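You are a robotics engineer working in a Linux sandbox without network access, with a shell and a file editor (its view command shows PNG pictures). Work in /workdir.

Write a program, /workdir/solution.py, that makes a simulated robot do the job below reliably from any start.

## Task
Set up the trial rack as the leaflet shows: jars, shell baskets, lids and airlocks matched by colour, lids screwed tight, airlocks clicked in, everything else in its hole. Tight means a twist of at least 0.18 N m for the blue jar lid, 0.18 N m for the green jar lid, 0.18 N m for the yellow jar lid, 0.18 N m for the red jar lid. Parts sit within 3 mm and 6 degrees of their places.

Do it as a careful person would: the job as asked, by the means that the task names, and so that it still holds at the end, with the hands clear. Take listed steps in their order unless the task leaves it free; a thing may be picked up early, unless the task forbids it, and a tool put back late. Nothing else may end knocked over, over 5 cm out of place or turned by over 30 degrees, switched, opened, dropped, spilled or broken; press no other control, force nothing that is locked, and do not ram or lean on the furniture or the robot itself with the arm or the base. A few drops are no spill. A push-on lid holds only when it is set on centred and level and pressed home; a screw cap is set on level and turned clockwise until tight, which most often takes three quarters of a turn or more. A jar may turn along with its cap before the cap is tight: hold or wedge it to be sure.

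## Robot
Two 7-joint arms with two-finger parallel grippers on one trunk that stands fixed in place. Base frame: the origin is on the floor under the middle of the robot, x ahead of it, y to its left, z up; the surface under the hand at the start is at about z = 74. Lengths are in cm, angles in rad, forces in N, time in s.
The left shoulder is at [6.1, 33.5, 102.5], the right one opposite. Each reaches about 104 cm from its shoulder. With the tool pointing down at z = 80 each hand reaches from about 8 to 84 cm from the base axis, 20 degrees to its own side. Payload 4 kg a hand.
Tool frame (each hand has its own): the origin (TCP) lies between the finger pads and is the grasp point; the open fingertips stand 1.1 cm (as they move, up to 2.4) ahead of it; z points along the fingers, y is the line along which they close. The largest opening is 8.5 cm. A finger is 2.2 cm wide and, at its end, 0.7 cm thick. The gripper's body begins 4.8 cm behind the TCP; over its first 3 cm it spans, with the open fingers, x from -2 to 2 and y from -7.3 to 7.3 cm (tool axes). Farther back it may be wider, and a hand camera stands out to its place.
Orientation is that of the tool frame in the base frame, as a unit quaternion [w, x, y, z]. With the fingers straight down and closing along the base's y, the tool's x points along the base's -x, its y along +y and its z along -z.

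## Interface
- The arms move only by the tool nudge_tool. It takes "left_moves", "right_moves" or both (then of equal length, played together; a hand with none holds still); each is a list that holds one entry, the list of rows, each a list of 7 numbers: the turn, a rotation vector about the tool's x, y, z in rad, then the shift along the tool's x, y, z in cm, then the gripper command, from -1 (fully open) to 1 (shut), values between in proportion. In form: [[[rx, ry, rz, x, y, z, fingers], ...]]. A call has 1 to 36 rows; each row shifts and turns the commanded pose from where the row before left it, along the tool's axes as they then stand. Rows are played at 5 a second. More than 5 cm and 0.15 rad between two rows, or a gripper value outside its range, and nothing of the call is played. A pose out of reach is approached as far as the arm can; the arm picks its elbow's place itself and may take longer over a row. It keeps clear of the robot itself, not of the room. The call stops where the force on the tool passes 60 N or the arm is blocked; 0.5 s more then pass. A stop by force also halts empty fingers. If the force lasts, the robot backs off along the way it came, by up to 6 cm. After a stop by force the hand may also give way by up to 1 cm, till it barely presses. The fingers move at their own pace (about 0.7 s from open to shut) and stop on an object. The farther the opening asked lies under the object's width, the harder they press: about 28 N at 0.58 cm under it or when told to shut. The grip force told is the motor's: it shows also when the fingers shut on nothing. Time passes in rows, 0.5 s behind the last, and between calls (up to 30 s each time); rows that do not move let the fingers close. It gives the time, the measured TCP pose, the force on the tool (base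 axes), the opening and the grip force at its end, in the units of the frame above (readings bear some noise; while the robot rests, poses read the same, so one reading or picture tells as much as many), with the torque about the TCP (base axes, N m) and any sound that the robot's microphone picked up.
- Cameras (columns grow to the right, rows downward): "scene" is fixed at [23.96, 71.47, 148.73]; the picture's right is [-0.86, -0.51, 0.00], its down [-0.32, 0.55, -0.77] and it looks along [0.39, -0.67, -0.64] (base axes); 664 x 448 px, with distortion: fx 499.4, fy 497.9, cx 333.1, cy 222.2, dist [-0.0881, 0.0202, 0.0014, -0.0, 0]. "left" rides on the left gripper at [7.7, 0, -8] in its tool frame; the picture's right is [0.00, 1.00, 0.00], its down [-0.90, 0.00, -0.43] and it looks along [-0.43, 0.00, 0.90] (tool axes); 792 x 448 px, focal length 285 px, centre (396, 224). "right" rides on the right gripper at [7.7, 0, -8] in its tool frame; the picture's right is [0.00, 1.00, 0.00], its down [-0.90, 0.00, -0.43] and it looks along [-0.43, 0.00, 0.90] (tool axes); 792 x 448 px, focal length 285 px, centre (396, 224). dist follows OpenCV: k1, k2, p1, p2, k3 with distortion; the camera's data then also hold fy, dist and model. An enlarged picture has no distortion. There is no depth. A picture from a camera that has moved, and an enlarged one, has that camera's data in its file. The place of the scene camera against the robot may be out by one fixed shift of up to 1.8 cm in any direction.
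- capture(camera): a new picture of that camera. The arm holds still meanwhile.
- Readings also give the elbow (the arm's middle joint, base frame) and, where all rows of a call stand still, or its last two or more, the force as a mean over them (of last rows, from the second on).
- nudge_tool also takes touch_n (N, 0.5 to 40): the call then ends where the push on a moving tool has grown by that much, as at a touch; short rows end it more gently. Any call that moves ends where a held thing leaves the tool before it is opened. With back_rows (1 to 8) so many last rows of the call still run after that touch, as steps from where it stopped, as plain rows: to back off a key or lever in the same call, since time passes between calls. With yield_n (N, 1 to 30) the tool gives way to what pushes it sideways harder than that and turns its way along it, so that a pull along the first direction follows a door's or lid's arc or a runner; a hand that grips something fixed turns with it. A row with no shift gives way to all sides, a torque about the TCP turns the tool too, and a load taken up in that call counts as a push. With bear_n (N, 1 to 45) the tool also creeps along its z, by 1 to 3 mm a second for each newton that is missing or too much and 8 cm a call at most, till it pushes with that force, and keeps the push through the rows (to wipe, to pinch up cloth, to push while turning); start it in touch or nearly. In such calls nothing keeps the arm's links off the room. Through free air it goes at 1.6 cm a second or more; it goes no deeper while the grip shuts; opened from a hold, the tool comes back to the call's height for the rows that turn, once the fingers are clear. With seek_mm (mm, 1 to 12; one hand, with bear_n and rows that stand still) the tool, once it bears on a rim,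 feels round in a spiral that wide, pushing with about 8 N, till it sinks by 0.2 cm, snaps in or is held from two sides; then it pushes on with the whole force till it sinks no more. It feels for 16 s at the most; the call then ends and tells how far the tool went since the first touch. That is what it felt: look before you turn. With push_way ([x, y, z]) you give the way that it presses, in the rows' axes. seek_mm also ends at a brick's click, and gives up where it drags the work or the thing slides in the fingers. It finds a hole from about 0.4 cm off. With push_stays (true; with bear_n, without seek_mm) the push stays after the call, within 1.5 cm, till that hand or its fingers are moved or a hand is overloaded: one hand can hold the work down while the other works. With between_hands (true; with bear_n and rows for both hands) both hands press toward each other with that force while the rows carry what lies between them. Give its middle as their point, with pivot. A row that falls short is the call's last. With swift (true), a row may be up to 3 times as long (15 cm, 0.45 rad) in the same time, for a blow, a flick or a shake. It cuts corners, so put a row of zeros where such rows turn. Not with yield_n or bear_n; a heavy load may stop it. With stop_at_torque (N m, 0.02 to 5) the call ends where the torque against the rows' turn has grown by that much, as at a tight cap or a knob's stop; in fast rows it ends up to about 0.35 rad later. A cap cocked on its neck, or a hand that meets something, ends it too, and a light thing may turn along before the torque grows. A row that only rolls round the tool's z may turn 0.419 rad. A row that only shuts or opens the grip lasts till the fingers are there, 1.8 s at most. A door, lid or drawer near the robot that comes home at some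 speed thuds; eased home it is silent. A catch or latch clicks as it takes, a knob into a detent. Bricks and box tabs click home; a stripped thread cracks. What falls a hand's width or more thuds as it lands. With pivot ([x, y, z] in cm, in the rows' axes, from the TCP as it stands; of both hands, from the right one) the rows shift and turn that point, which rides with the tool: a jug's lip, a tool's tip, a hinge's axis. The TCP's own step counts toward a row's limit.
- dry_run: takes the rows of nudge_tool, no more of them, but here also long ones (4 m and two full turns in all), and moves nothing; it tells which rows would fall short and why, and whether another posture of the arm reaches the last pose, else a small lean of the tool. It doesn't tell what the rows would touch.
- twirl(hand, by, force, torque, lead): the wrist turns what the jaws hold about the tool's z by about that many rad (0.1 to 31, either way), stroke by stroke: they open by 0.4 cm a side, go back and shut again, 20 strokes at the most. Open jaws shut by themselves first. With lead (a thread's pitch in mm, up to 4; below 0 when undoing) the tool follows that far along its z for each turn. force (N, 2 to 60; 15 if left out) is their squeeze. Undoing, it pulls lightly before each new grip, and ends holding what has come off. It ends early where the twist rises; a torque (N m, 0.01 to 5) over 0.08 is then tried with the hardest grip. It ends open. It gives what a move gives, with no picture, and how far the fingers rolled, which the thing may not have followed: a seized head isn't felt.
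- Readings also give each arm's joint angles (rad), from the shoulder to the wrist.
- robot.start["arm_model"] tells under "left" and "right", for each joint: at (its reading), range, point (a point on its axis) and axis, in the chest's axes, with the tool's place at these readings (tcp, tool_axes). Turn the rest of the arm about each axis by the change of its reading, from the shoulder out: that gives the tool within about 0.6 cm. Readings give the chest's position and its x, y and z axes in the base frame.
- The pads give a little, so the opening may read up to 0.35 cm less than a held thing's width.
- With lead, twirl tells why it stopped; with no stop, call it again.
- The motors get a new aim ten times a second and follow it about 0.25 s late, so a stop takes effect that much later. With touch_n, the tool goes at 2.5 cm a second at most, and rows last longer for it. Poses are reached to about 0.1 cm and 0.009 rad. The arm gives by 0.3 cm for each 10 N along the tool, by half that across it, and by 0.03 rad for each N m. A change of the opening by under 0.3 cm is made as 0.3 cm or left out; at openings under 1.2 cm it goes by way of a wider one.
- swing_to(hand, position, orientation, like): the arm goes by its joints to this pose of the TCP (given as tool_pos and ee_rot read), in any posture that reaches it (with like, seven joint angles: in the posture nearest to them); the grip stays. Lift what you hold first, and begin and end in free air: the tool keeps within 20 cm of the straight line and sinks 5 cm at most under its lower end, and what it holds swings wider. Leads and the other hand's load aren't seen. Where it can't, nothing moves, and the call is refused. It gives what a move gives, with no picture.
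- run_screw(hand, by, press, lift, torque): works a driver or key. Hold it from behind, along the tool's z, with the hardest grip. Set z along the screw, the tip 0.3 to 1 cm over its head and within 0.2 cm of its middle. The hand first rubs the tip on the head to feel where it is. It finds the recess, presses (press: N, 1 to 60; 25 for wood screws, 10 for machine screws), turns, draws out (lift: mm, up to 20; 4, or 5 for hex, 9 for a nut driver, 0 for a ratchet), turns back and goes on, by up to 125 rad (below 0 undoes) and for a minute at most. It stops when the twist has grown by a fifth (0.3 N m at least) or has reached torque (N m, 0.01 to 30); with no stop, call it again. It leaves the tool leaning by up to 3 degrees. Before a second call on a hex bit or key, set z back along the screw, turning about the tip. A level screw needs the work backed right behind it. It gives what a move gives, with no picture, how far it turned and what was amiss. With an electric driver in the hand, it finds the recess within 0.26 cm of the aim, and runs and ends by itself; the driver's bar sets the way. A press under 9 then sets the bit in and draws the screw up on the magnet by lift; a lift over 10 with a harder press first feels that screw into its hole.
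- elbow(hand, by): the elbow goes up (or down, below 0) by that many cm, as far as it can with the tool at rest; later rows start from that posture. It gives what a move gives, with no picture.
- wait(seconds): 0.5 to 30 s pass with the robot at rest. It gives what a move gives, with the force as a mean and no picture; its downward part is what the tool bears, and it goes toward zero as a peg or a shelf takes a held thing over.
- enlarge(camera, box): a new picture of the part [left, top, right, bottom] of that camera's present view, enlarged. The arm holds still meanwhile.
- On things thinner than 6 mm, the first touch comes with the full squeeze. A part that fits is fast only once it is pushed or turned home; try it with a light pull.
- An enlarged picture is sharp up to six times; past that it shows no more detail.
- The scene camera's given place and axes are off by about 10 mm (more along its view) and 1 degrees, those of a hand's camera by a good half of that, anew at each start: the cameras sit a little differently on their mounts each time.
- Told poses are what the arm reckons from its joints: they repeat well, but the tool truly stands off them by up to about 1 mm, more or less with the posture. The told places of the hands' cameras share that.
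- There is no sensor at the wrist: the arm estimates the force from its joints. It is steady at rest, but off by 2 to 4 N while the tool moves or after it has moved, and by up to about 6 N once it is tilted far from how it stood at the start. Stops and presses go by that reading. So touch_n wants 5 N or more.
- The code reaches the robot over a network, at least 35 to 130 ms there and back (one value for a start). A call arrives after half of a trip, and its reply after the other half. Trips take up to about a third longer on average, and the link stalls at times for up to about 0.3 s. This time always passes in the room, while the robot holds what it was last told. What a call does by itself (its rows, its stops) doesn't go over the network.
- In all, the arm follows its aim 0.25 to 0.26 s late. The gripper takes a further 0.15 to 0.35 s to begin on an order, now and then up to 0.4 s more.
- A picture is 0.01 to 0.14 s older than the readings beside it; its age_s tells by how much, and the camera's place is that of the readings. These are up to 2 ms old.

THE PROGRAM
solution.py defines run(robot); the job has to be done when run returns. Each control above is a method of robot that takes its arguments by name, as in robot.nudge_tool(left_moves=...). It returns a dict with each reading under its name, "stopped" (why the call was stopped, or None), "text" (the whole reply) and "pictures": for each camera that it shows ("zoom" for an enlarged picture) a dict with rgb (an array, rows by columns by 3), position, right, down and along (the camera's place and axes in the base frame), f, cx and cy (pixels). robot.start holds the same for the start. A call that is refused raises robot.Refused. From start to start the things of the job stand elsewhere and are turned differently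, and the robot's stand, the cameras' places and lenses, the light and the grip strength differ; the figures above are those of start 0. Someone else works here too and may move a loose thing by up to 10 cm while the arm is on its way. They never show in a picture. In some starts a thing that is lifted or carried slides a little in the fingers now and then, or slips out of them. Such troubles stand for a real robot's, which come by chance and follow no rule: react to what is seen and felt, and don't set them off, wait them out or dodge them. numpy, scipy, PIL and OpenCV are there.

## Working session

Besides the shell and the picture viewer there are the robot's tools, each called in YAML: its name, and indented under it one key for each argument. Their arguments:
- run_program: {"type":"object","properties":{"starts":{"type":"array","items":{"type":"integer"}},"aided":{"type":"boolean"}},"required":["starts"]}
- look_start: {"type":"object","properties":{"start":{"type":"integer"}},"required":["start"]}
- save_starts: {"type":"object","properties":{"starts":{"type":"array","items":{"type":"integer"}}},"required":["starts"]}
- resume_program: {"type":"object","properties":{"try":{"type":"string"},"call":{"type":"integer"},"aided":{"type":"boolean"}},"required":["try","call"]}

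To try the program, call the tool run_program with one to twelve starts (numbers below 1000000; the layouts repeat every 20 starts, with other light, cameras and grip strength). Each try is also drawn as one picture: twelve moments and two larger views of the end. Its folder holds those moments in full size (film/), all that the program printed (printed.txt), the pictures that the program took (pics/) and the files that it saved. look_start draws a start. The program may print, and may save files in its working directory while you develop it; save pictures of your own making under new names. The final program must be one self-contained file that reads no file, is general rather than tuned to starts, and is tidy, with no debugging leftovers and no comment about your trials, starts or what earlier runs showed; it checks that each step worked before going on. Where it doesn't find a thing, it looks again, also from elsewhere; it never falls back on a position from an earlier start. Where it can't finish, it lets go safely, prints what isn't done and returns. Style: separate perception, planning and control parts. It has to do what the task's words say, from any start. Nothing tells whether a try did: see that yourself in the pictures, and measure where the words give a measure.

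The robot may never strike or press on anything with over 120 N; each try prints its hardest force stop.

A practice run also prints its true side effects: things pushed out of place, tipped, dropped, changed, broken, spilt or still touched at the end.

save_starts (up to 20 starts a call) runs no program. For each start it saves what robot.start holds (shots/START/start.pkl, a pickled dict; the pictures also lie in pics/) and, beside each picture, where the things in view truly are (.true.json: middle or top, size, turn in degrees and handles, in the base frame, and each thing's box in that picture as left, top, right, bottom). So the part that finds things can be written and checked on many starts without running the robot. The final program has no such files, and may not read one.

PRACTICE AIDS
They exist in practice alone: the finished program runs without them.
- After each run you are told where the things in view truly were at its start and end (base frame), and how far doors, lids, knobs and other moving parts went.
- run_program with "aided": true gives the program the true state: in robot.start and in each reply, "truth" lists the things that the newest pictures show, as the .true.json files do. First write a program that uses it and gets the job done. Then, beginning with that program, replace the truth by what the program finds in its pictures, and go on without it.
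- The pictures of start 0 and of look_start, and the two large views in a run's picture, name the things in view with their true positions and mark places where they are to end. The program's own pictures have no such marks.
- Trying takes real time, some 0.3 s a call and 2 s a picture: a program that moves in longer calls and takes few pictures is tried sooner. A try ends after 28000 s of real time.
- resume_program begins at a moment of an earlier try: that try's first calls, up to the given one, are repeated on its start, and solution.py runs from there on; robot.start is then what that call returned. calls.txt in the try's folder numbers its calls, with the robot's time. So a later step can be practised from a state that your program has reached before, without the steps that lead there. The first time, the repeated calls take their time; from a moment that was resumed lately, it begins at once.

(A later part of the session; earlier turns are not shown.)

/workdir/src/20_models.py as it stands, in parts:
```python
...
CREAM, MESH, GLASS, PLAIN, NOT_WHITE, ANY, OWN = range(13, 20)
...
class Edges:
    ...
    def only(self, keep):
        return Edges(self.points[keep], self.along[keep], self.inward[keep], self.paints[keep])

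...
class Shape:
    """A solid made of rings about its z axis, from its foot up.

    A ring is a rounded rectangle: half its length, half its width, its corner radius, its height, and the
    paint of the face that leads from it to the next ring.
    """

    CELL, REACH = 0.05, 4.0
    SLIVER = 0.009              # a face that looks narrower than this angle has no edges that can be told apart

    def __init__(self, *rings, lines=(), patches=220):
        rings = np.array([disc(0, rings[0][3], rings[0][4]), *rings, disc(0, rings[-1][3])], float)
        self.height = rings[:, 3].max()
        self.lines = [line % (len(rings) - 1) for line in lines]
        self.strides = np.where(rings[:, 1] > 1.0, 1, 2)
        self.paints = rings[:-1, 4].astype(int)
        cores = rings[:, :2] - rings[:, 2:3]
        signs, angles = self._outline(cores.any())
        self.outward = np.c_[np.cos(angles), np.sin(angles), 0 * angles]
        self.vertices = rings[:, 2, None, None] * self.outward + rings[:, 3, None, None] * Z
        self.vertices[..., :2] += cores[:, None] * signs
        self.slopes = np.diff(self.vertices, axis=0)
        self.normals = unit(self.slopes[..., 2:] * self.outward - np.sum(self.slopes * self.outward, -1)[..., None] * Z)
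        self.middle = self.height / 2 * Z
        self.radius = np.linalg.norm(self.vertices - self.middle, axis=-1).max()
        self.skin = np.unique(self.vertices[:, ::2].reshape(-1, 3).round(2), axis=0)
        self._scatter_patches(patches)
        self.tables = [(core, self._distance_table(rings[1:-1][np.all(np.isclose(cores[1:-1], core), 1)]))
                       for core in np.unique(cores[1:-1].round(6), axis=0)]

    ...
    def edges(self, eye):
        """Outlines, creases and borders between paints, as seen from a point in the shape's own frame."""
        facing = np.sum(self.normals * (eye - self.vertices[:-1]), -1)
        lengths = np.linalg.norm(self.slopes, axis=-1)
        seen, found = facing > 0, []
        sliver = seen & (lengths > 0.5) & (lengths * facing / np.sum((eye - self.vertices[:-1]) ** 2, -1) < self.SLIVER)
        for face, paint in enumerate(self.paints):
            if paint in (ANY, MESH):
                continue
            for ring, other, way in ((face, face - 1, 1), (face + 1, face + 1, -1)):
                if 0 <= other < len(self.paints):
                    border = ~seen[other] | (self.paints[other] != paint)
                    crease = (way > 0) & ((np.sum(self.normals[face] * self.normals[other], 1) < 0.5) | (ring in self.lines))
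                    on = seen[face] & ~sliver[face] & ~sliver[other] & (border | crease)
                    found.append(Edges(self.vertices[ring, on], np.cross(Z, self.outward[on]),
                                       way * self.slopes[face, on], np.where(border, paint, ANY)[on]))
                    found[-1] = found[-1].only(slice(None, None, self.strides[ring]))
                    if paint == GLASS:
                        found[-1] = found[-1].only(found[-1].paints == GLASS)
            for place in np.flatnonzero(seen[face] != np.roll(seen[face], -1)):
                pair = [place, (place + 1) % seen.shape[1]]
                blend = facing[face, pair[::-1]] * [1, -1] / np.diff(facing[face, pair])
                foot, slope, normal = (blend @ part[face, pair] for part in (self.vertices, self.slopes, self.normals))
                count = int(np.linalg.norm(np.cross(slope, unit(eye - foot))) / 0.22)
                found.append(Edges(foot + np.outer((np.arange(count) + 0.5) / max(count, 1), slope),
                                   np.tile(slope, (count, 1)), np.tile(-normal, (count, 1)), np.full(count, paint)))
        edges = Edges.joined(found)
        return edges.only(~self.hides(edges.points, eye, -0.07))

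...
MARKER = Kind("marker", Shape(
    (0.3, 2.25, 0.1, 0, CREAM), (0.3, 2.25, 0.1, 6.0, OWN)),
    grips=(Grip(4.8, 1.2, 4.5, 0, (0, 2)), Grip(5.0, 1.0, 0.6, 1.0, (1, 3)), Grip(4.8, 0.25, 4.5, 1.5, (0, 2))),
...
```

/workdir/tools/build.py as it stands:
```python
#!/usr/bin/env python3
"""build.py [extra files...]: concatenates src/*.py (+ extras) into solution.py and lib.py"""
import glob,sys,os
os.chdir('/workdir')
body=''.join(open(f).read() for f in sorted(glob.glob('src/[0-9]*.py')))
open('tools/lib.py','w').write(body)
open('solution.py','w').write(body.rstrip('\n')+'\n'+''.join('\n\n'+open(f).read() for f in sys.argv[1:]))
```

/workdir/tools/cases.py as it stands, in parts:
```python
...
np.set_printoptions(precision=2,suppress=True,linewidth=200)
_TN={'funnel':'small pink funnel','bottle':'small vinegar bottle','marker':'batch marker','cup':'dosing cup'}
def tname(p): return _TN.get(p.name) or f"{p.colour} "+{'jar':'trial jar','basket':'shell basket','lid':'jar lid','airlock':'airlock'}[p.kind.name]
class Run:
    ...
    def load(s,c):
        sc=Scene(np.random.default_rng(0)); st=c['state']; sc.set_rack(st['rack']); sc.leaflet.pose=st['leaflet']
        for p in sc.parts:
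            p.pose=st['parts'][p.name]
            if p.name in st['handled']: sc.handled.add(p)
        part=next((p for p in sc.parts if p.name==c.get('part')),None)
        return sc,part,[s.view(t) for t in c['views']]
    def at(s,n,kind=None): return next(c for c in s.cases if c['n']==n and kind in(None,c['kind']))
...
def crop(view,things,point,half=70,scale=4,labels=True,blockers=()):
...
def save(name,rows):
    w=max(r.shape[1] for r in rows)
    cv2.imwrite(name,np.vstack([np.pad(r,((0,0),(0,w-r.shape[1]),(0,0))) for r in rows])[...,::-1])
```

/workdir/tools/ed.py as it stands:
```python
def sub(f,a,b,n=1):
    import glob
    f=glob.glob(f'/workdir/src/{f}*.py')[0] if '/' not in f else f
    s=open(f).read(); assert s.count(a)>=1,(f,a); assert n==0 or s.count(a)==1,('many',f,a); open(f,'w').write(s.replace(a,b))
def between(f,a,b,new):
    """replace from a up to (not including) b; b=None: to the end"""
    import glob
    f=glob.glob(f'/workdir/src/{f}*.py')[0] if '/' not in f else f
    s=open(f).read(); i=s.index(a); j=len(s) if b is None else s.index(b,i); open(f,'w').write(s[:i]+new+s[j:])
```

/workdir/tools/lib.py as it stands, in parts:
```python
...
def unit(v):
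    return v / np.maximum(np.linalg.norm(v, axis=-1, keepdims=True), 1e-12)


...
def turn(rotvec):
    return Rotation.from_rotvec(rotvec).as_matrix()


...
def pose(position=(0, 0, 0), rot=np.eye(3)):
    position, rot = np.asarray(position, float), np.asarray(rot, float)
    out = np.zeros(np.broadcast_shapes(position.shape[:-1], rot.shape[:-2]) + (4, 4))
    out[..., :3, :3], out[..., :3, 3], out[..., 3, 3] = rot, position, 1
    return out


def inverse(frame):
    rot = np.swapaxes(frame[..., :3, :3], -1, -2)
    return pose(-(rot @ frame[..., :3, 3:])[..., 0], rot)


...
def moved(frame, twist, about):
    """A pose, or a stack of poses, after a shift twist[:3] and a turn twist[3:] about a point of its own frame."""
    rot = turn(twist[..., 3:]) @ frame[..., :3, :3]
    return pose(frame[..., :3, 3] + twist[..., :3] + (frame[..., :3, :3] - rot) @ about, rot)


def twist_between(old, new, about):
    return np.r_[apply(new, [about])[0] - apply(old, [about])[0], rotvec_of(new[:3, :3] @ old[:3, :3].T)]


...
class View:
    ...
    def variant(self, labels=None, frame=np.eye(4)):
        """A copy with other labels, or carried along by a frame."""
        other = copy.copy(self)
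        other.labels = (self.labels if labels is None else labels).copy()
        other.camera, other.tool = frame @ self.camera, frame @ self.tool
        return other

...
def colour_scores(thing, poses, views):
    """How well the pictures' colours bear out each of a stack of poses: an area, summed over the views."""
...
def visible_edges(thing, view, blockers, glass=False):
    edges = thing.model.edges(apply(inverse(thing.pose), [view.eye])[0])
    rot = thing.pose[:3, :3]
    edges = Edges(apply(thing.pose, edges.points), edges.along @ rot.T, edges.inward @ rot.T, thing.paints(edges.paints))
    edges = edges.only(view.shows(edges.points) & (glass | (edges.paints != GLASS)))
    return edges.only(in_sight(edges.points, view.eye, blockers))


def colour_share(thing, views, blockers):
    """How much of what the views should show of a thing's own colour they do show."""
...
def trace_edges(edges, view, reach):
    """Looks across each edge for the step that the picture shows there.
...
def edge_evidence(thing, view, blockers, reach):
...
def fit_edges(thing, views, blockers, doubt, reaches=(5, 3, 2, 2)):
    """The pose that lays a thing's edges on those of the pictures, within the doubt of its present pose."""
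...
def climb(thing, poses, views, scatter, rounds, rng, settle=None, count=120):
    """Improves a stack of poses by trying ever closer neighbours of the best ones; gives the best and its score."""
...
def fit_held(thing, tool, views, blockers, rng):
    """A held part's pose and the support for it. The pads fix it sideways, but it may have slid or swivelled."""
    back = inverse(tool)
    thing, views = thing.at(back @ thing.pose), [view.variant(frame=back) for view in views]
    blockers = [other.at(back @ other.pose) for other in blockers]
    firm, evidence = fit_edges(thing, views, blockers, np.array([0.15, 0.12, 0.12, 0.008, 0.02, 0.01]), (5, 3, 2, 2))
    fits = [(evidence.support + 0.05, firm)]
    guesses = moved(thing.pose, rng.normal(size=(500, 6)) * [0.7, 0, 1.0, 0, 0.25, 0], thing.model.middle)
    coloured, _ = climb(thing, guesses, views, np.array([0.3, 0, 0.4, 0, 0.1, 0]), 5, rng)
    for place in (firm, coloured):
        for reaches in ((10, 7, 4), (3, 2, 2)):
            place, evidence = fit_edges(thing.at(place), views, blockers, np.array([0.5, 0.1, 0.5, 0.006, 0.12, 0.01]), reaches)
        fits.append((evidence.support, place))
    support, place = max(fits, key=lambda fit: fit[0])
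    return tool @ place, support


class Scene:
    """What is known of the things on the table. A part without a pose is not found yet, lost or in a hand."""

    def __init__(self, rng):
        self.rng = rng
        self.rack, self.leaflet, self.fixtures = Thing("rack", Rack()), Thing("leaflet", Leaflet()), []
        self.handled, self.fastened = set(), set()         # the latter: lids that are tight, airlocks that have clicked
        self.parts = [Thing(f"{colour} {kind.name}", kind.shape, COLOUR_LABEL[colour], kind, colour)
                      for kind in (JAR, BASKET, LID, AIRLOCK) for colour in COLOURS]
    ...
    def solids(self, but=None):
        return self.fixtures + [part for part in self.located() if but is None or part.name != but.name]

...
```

View /tmp/a.png

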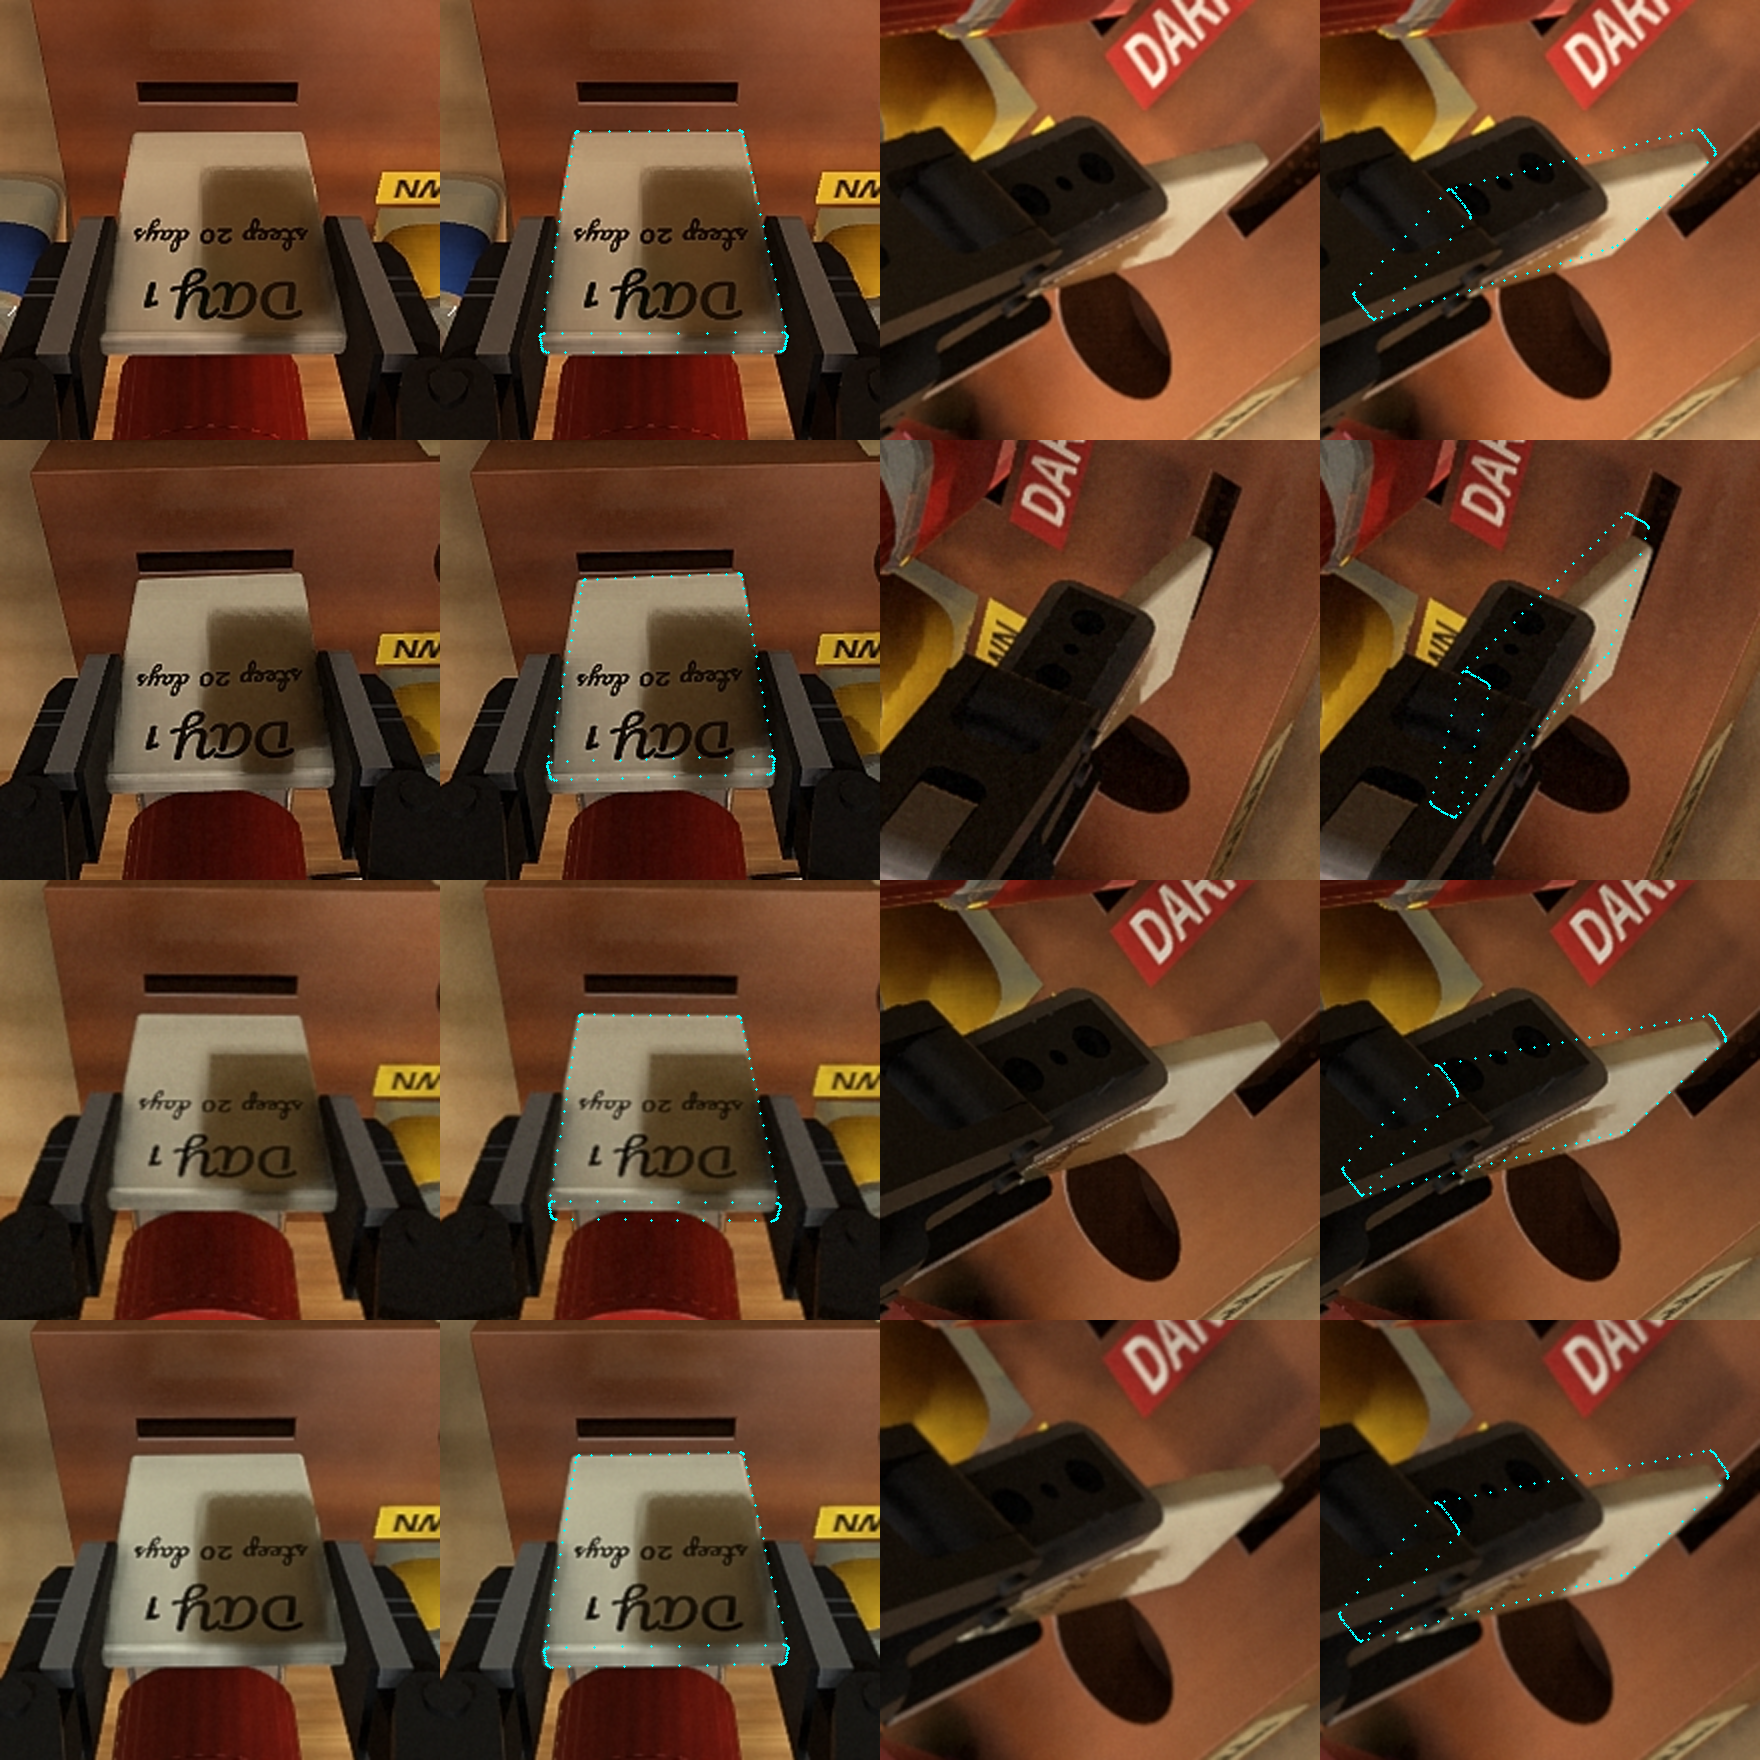

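```bash
cd /workdir/tools; cat > /tmp/e.py <<'EOF'
from ed import *
sub('20','''        self.strides = np.where(rings[:, 1] > 1.0, 1, 2)
''','')
sub('20','''        self.slopes = np.diff(self.vertices, axis=0)
''','''        self.slopes = np.diff(self.vertices, axis=0)
        around = np.linalg.norm(self.vertices - np.roll(self.vertices, 1, axis=1), axis=-1).cumsum(1)
        self.spaced = np.diff(around // self.SPACING, prepend=-1) > 0
''')
sub('20','on = seen[face] & ~sliver[face] & ~sliver[other] & (border | crease)','on = seen[face] & ~sliver[face] & ~sliver[other] & (border | crease) & self.spaced[ring]')
sub('20','''                    found[-1] = found[-1].only(slice(None, None, self.strides[ring]))
''','')
sub('20','unit(eye - foot))) / 0.22)','unit(eye - foot))) / self.SPACING)')
sub('20','''    CELL, REACH = 0.05, 4.0
''','''    CELL, REACH = 0.05, 4.0
    SPACING = 0.19              # of the points on its edges
''')
EOF
./py /tmp/e.py; python3 build.py; cat > /tmp/a.py <<'EOF'
from cases import *
data=[]
for d in ('013_start1','013_start3','013_start7','013_start12','013_start13','013_start16'):
    R=Run(d)
    for c in R.cases:
        if c['kind']=='held' and c['part']=='marker' and len(c['views'])==2:
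            sc,part,V=R.load(c); t=c['truth']['batch marker']; V[0]=V[0].variant(V[0].all_labels)
            if t['tilt']>1: continue
            part=part.at(pose(np.array(t['centre'])-3*Z,turn(np.radians(t['yaw']+90)*Z))); data.append((part,V))
print(len(data))
def mk(t,w,r,b):
    return Shape((t-b,w-b,max(r-b,0),0,CREAM),(t,w,r,b,CREAM),(t,w,r,6-b,OWN),(t-b,w-b,max(r-b,0),6,OWN))
for a in [(.3,2.25,.1,.001),(.3,2.25,.15,.001),(.3,2.25,.15,.08),(.3,2.25,.15,.15),(.3,2.25,.2,.1),(.3,2.25,.25,.1),(.3,2.25,.25,.2),(.3,2.2,.15,.1),(.25,2.2,.1,.08)]:
    sh=mk(*a); res=[[],[]];sup=[];dd=[]
    for part,V in data:
        th=replace(part,model=sh)
        pl,ev=fit_edges(th,V,[],np.array([0.15,0.15,0.15,0.02,0.02,0.02]),(6,4,3,2)); dd.append(twist_between(th.pose,pl,sh.middle)*[1,1,1,57,57,57])
        sup.append([edge_evidence(th.at(pl),v,[],2).support for v in V])
        for k,v in enumerate(V):
            e=visible_edges(th.at(pl),v,[]); 
            if len(e.points): res[k].append(trace_edges(e,v,3)[1])
    res=[np.concatenate(r) for r in res]
    print(a,'sup',np.mean(sup,0),'n',[len(r)//len(data) for r in res],'med|res|',np.array([np.nanmedian(np.abs(r)) for r in res]),'mean',np.array([np.nanmean(r) for r in res]),np.mean(dd,0),np.std(dd,0))
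sh=mk(.3,2.25,.15,.08)
save('/tmp/a.png',[np.hstack([crop(v,[th.at(fit_edges(th,V,[],np.array([0.05,0.05,0.05,0.01,0.01,0.01]),(6,4,3,2))[0])],th.middle-Z*k,half=70,scale=6,labels=False)[:,840:] for k,v in enumerate(V)]) for part,V in data[::7] for th in [replace(part,model=sh)]])
EOF
./py /tmp/a.py
```

```text
15
(0.3, 2.25, 0.1, 0.001) sup [0.77 0.58] n [81, 28] med|res| [0.65 0.86] mean [-0.2  -0.07] [ 0.08  0.04 -0.03 -0.7  -0.7  -0.16] [0.05 0.05 0.05 0.58 0.59 0.39]
(0.3, 2.25, 0.15, 0.001) sup [0.76 0.67] n [85, 29] med|res| [0.67 0.62] mean [-0.17 -0.  ] [ 0.07  0.04 -0.01 -0.55 -0.72 -0.11] [0.05 0.05 0.05 0.49 0.57 0.36]
(0.3, 2.25, 0.15, 0.08) sup [0.8  0.81] n [84, 28] med|res| [0.54 0.42] mean [-0.19 -0.09] [ 0.07  0.04  0.   -0.51  0.29 -0.09] [0.06 0.05 0.04 0.47 0.65 0.29]
(0.3, 2.25, 0.15, 0.15) sup [0.81 0.82] n [84, 27] med|res| [0.48 0.37] mean [-0.11 -0.24] [ 0.08  0.03 -0.01 -0.44  1.25 -0.07] [0.06 0.04 0.04 0.49 0.76 0.3 ]
(0.3, 2.25, 0.2, 0.1) sup [0.82 0.84] n [84, 27] med|res| [0.51 0.34] mean [-0.12 -0.14] [ 0.07  0.03 -0.   -0.31  0.64  0.04] [0.07 0.04 0.04 0.48 0.63 0.31]
(0.3, 2.25, 0.25, 0.1) sup [0.85 0.84] n [87, 27] med|res| [0.52 0.39] mean [-0.03 -0.06] [ 0.06  0.03  0.01 -0.23  0.52  0.15] [0.06 0.04 0.04 0.47 0.63 0.41]
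(0.3, 2.25, 0.25, 0.2) sup [0.86 0.72] n [86, 27] med|res| [0.48 0.78] mean [ 0.03 -0.09] [ 0.06  0.01  0.   -0.33  1.6   0.11] [0.07 0.04 0.03 0.4  0.99 0.32]
(0.3, 2.2, 0.15, 0.1) sup [0.85 0.83] n [81, 27] med|res| [0.46 0.48] mean [ 0.14 -0.11] [ 0.01  0.01  0.05 -0.36  0.06  0.02] [0.07 0.04 0.04 0.37 0.6  0.3 ]
(0.25, 2.2, 0.1, 0.08) sup [0.82 0.73] n [83, 26] med|res| [0.52 0.44] mean [0.19 0.27] [-0.01  0.01  0.05 -0.41  0.41  0.06] [0.07 0.04 0.04 0.32 0.55 0.35]
```

View /tmp/a.png

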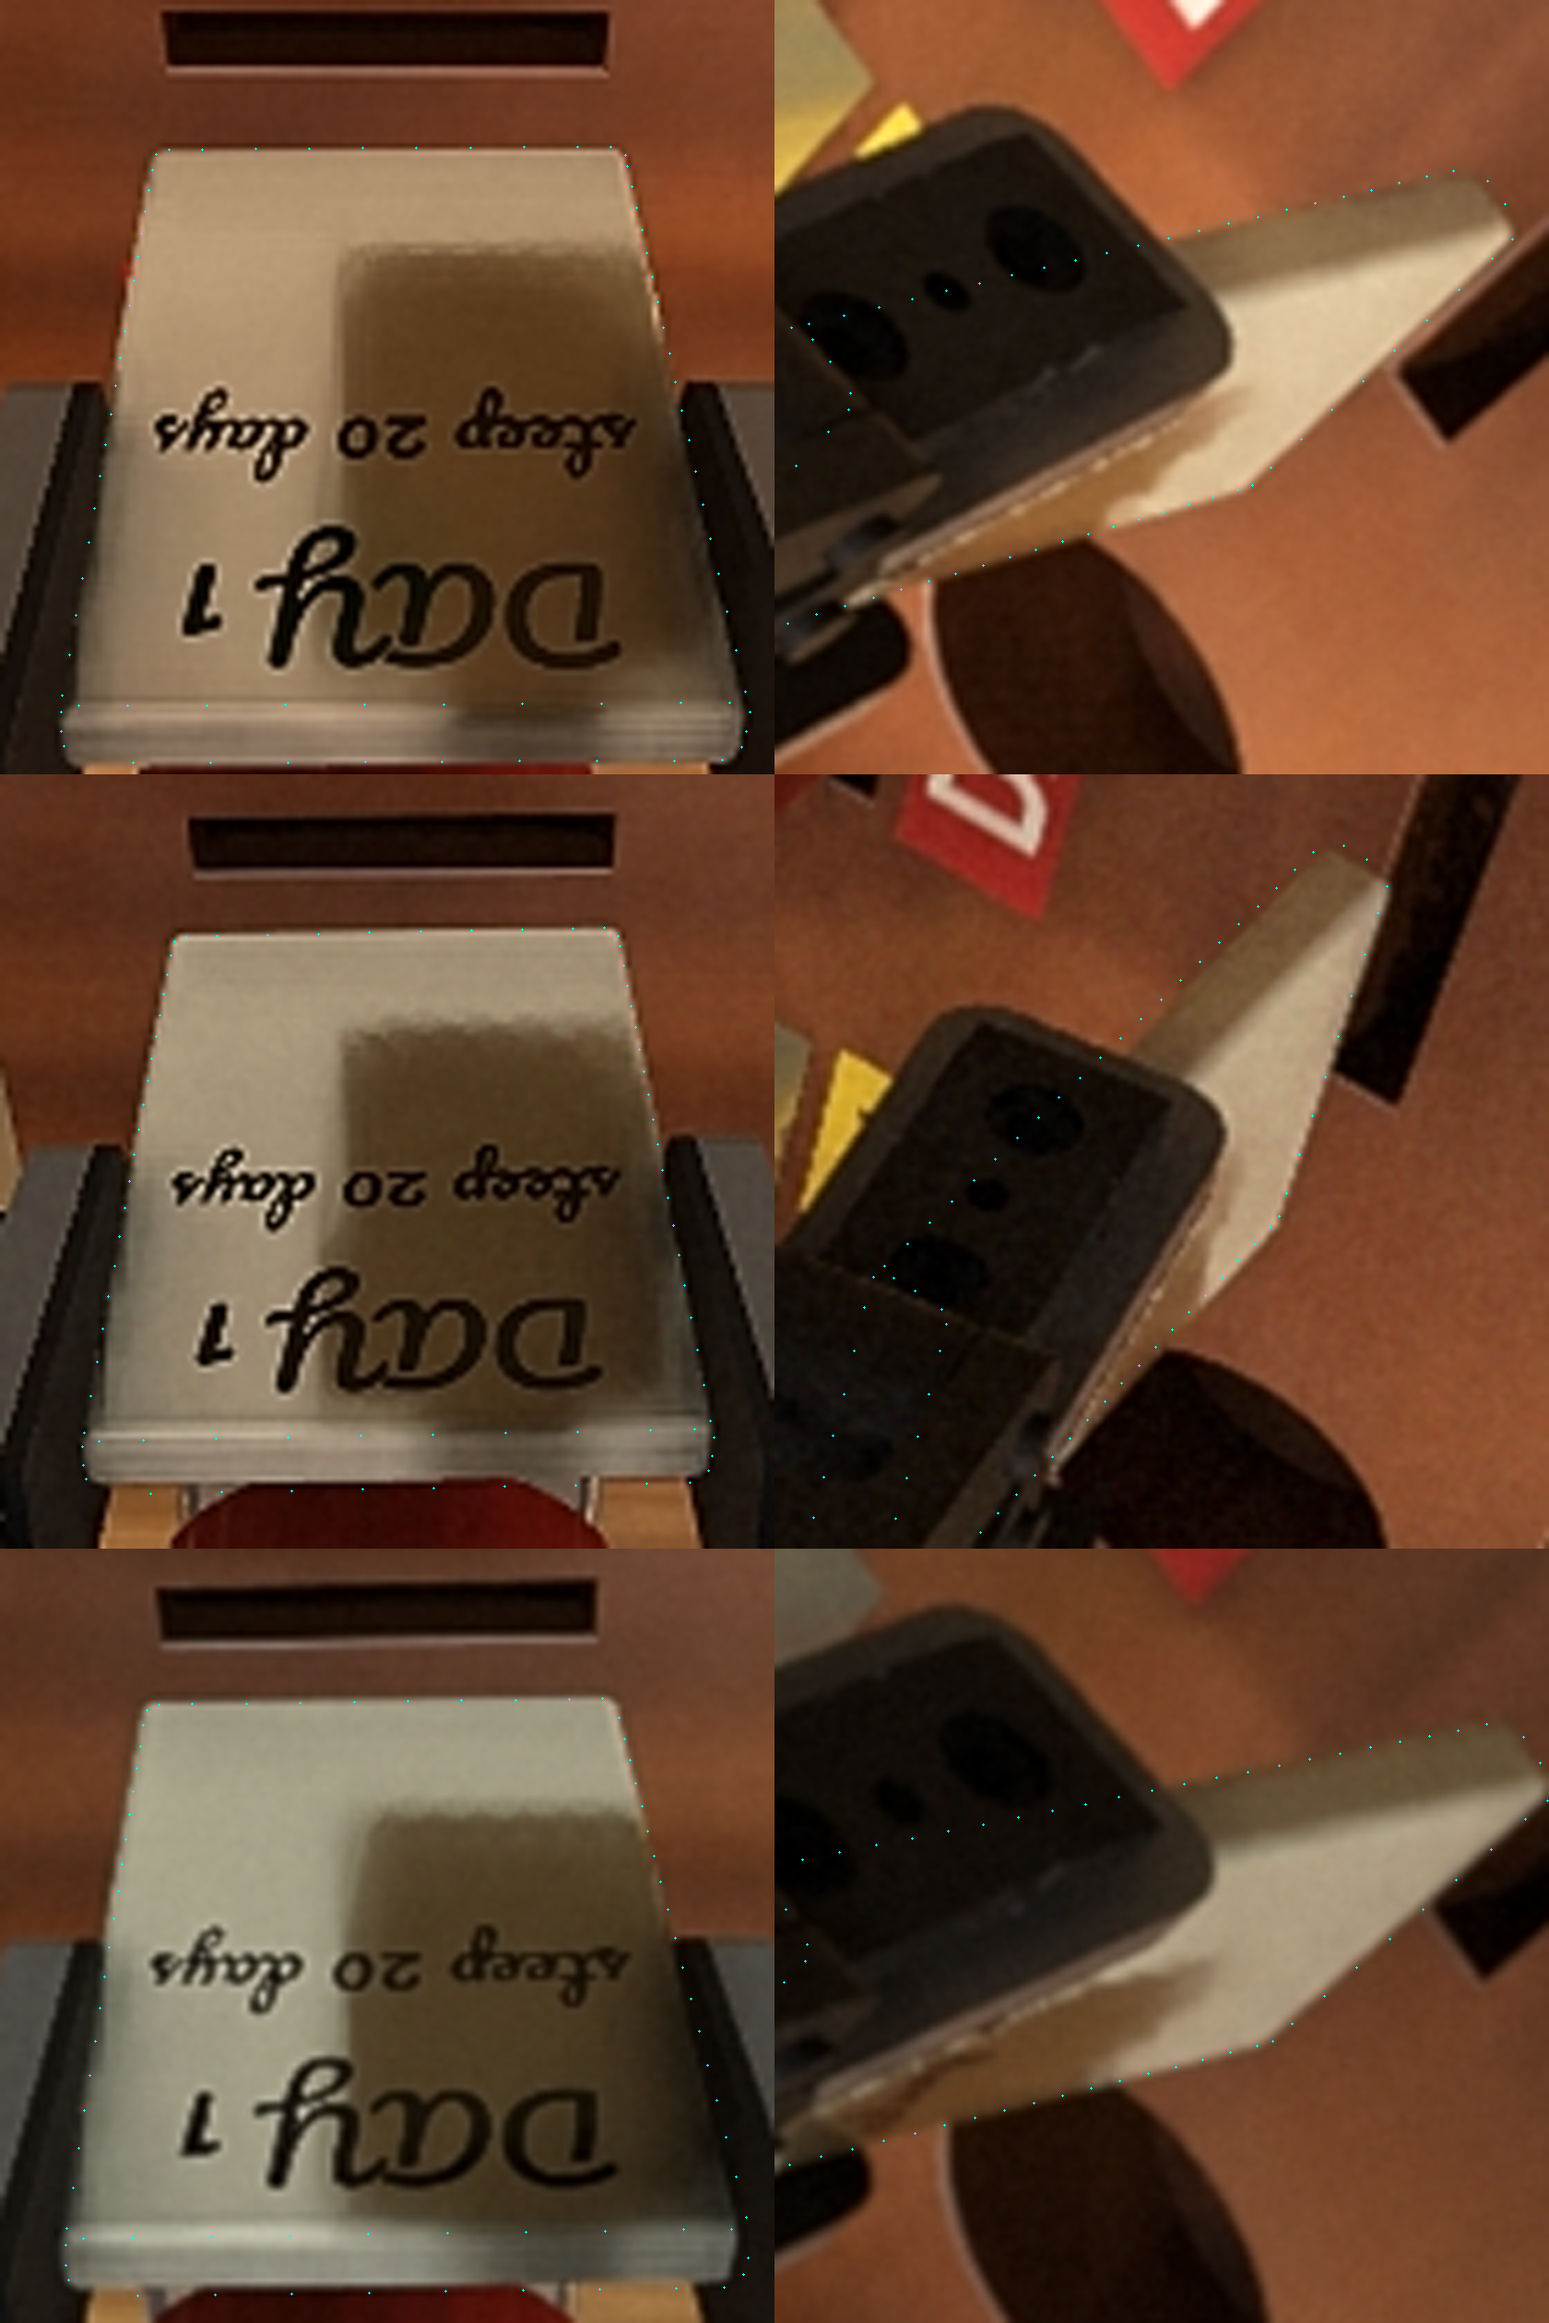

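```bash
cd /workdir/tools; cat > /tmp/e.py <<'EOF'
from ed import *
sub('20','''    (0.3, 2.25, 0.1, 0, CREAM), (0.3, 2.25, 0.1, 6.0, OWN)),''','''    (0.22, 2.13, 0.09, 0, CREAM), (0.3, 2.21, 0.17, 0.08, CREAM), (0.3, 2.21, 0.17, 5.92, OWN), (0.22, 2.13, 0.09, 6.0, OWN)),''')
between('30','    firm, evidence = fit_edges(thing, views, blockers, np.array([0.15','class Scene:','''    guesses = moved(thing.pose, rng.normal(size=(500, 6)) * [0.7, 0, 1.0, 0, 0.25, 0], thing.model.middle)
    coloured, _ = climb(thing, guesses, views, np.array([0.3, 0, 0.4, 0, 0.1, 0]), 5, rng)
    fits = [fit_edges(thing, views, blockers, np.array([0.15, 0.12, 0.12, 0.008, 0.015, 0.01]), (6, 4, 3, 2))]
    for place, reaches in itertools.product((thing.pose, coloured), ((7, 5, 4), (14, 10, 7, 4))):
        for stage in (reaches, (3, 2, 2)):
            place, evidence = fit_edges(thing.at(place), views, blockers, np.array([0.5, 0.1, 0.5, 0.012, 0.1, 0.012]), stage)
        fits.append((place, evidence))
    supports = np.array([np.mean([edge_evidence(thing.at(place), view, blockers, 2).support for view in views]) for place, _ in fits])
    supports[0] += 0.05
    place, evidence = fits[supports.argmax()]
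    return tool @ place, evidence.support


''')
EOF
./py /tmp/e.py; python3 build.py; time ./py b_held.py 013_start{1,3,7,12,13,16}
```

```text
013_start1 361 yellow jar [-0.06  0.15 -0.04 40.66  0.61]
013_start1 366 yellow jar [-0.25  0.09  0.21 34.92  0.55]
013_start1 403 yellow basket [-0.01  0.01  0.02 -0.27  0.62]
013_start7 48 green jar [ 0.07 -0.15  0.09 -0.68  0.95]
013_start7 183 yellow jar [ 0.02 -0.14  0.1  -0.58  0.8 ]
013_start12 216 green lid [-0.03  0.16  0.02 -0.57  0.69]
013_start12 378 funnel [-0.15  0.1  -0.02 -0.8   0.87]
013_start12 457 bottle [-0.17  0.04  0.11  0.47  0.8 ]
013_start12 488 marker [ 0.05  0.03 -0.31 -3.35  0.72]
013_start12 497 marker [ 0.22  0.01 -0.38 -1.73  0.64]
013_start12 500 marker [ 0.29 -0.06 -0.24  6.03  0.54]
013_start13 47 blue jar [ 0.16  0.02 -0.05  0.49  0.86]
013_start13 123 green jar [0.16 0.02 0.06 0.26 0.92]
013_start13 362 green basket [ 0.14 -0.04  0.03  0.14  0.88]
013_start13 398 red basket [ 0.16 -0.02  0.04 -0.29  0.88]
013_start13 687 marker [ 0.2  -0.02 -0.    1.09  0.87]
013_start13 692 marker [ 0.17 -0.04  0.01 -0.29  0.87]
013_start13 695 marker [ 0.21  0.04 -0.09 -0.35  0.81]
013_start13 700 marker [ 0.16 -0.01 -0.05  0.3   0.84]
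013_start16 490 green airlock [ 0.02  0.06 -0.03  1.23  0.62]
jar 22 mean [0.01 0.02 0.04 3.46 0.87] std [ 0.09  0.07  0.06 10.9   0.1 ]
basket 20 mean [ 0.02  0.02  0.01 -0.06  0.82] std [0.07 0.05 0.05 0.39 0.09]
lid 8 mean [ 0.04  0.03 -0.03  0.11  0.76] std [0.06 0.06 0.03 0.57 0.05]
airlock 8 mean [-0.01  0.02  0.03 -0.01  0.74] std [0.06 0.05 0.03 0.63 0.07]
funnel 6 mean [-0.    0.08 -0.03 -0.07  0.85] std [0.08 0.02 0.02 0.42 0.03]
bottle 6 mean [-0.02  0.04  0.03  0.22  0.76] std [0.08 0.01 0.04 0.33 0.05]
marker 21 mean [ 0.07  0.02 -0.02  0.2   0.83] std [0.1  0.04 0.13 1.61 0.09]
cup 6 mean [-0.01  0.01  0.03  0.31  0.79] std [0.07 0.04 0.06 0.11 0.05]
real	1m23.961s
user	1m24.490s
sys	0m0.251s
```

```bash
cd /workdir/tools; cat > /tmp/a.py <<'EOF'
from cases import *
import lib
tiles=[]
ee=lib.edge_evidence
for d,n in (('013_start1',361),('013_start12',488),('013_start12',500),('013_start16',490)):
    R=Run(d); c=R.at(n,'held'); sc,part,V=R.load(c); V[0]=V[0].variant(V[0].all_labels)
    def spy(th,v,b,r):
        e=ee(th,v,b,r)
        if sys._getframe(1).f_code.co_name!='fit_edges': print('   ',v.hand,twist_between(inverse(c['tool'])@c['pose'],th.pose,th.model.middle)*[1,1,1,57,57,57],e.fitting,e.expected,'share %.2f'%colour_share(th,[v],b),'col',colour_scores(th,th.pose[None],[v]))
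        return e
    lib.edge_evidence=spy
    pl,sup=fit_held(part.at(c['pose']),c['tool'],V,sc.solids(),sc.rng); th=part.at(pl); print(th.middle,c['truth'].get(tname(part)))
    a=crop(V[0],[part.at(c['pose']),th],th.middle,half=110,scale=2,labels=False); b=crop(V[1],[part.at(c['pose']),th],th.middle,half=110,scale=2,labels=False)
    tiles.append(np.hstack([a,b]))
save('/tmp/a.png',tiles)
EOF
./py /tmp/a.py
```

```text
    left [ 0.05 -0.09 -0.15 -0.09  0.73 -0.2 ] 0 0 share 1.00 col [-0.58]
    right [ 0.05 -0.09 -0.15 -0.09  0.73 -0.2 ] 25 30 share 0.83 col [3.7]
    left [ 0.11  0.02 -0.28 -0.25  0.73 -0.39] 0 0 share 1.00 col [-0.74]
    right [ 0.11  0.02 -0.28 -0.25  0.73 -0.39] 29 29 share 0.88 col [3.65]
    left [ 0.11  0.03 -0.29 -0.15  0.64 -0.49] 0 0 share 1.00 col [-0.94]
    right [ 0.11  0.03 -0.29 -0.15  0.64 -0.49] 29 29 share 0.94 col [3.77]
    left [-0.05  0.01 -0.32  1.19 39.17  0.63] 36 43 share 0.81 col [5.43]
    right [-0.05  0.01 -0.32  1.19 39.17  0.63] 14 37 share 0.48 col [-0.65]
    left [-0.04 -0.07 -0.25  2.8  40.38  2.06] 35 43 share 0.81 col [5.78]
    right [-0.04 -0.07 -0.25  2.8  40.38  2.06] 22 48 share 0.52 col [-0.58]
[61.74 -4.15 84.16] {'name': 'yellow trial jar', 'centre': [61.8, -4.3, 84.2], 'size': [5.0, 5.0, 8.0], 'yaw': 91.0, 'tilt': 0, 'foot_top_z': [80.2, 88.3]}
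    left [ 0.1  -0.02 -0.12  0.71 -0.5  -0.63] 67 82 share 0.82 col [2.23]
    right [ 0.1  -0.02 -0.12  0.71 -0.5  -0.63] 12 20 share 1.00 col [0.22]
    left [ 0.16 -0.05 -0.15  0.98 -1.02 -1.42] 59 82 share 0.82 col [2.24]
    right [ 0.16 -0.05 -0.15  0.98 -1.02 -1.42] 14 22 share 1.00 col [0.26]
    left [ 0.34  0.02 -0.42  0.41 -1.53 -2.4 ] 53 78 share 0.82 col [2.18]
    right [ 0.34  0.02 -0.42  0.41 -1.53 -2.4 ] 20 25 share 1.00 col [0.37]
    left [-0.2  -0.1   0.03 -0.77 10.12 -0.41] 74 91 share 1.00 col [3.6]
    right [-0.2  -0.1   0.03 -0.77 10.12 -0.41] 15 26 share 1.00 col [0.39]
    left [-0.06 -0.09 -0.15 -0.29  6.22 -1.72] 63 87 share 1.00 col [3.48]
    right [-0.06 -0.09 -0.15 -0.29  6.22 -1.72] 17 24 share 1.00 col [0.38]
[49.35 -2.37 82.29] {'name': 'batch marker', 'centre': [49.3, -2.4, 82.6], 'size': [4.5, 0.6, 6.0], 'yaw': -88.0, 'tilt': 4, 'foot_top_z': [79.6, 85.7]}
    left [ 0.02  0.02  0.01  0.64  0.72 -0.18] 63 84 share 0.82 col [3.61]
    right [ 0.02  0.02  0.01  0.64  0.72 -0.18] 10 20 share 1.00 col [0.17]
    left [ 0.13 -0.06 -0.    1.68  0.22 -1.41] 56 84 share 0.64 col [3.04]
    right [ 0.13 -0.06 -0.    1.68  0.22 -1.41] 6 22 share 1.00 col [0.24]
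    left [ 0.2  -0.05 -0.06  1.41  0.48 -1.26] 61 84 share 0.64 col [2.82]
    right [ 0.2  -0.05 -0.06  1.41  0.48 -1.26] 16 24 share 1.00 col [0.29]
    left [-0.08 -0.08  0.1   0.31 14.21  0.59] 70 95 share 1.00 col [3.88]
    right [-0.08 -0.08  0.1   0.31 14.21  0.59] 20 31 share 1.00 col [0.3]
    left [-0.07 -0.04 -0.08  0.51  8.46  0.03] 70 91 share 0.91 col [3.75]
    right [-0.07 -0.04 -0.08  0.51  8.46  0.03] 17 25 share 1.00 col [0.27]
[49.59 -2.56 83.06] {'name': 'batch marker', 'centre': [49.3, -2.5, 83.3], 'size': [4.5, 0.6, 6.0], 'yaw': -90.0, 'tilt': 3, 'foot_top_z': [80.3, 86.3]}
    left [ 0.01  0.01  0.12  0.   -0.93  0.  ] 53 61 share 0.86 col [4.99]
    right [ 0.01  0.01  0.12  0.   -0.93  0.  ] 5 24 share 0.67 col [1.49]
    left [ 0.06 -0.    0.13  0.45 -0.7   0.  ] 48 61 share 0.88 col [5.16]
    right [ 0.06 -0.    0.13  0.45 -0.7   0.  ] 11 25 share 0.69 col [1.52]
    left [ 0.07  0.    0.12  0.62 -0.49  0.  ] 50 61 share 0.89 col [5.49]
    right [ 0.07  0.    0.12  0.62 -0.49  0.  ] 11 25 share 0.69 col [1.48]
    left [ 0.06  0.09  0.28  0.02  3.26 -0.  ] 30 66 share 0.96 col [5.96]
    right [ 0.06  0.09  0.28  0.02  3.26 -0.  ] 14 26 share 0.50 col [0.68]
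    left [0.15 0.03 0.11 0.79 1.02 0.06] 45 64 share 0.82 col [5.07]
    right [0.15 0.03 0.11 0.79 1.02 0.06] 14 24 share 0.92 col [2.01]
[52.12 -5.64 91.27] {'name': 'green airlock', 'centre': [52.1, -5.7, 91.3], 'size': [3.0, 3.0, 6.2], 'yaw': 123.0, 'tilt': 0, 'foot_top_z': [88.1, 94.4]}
```

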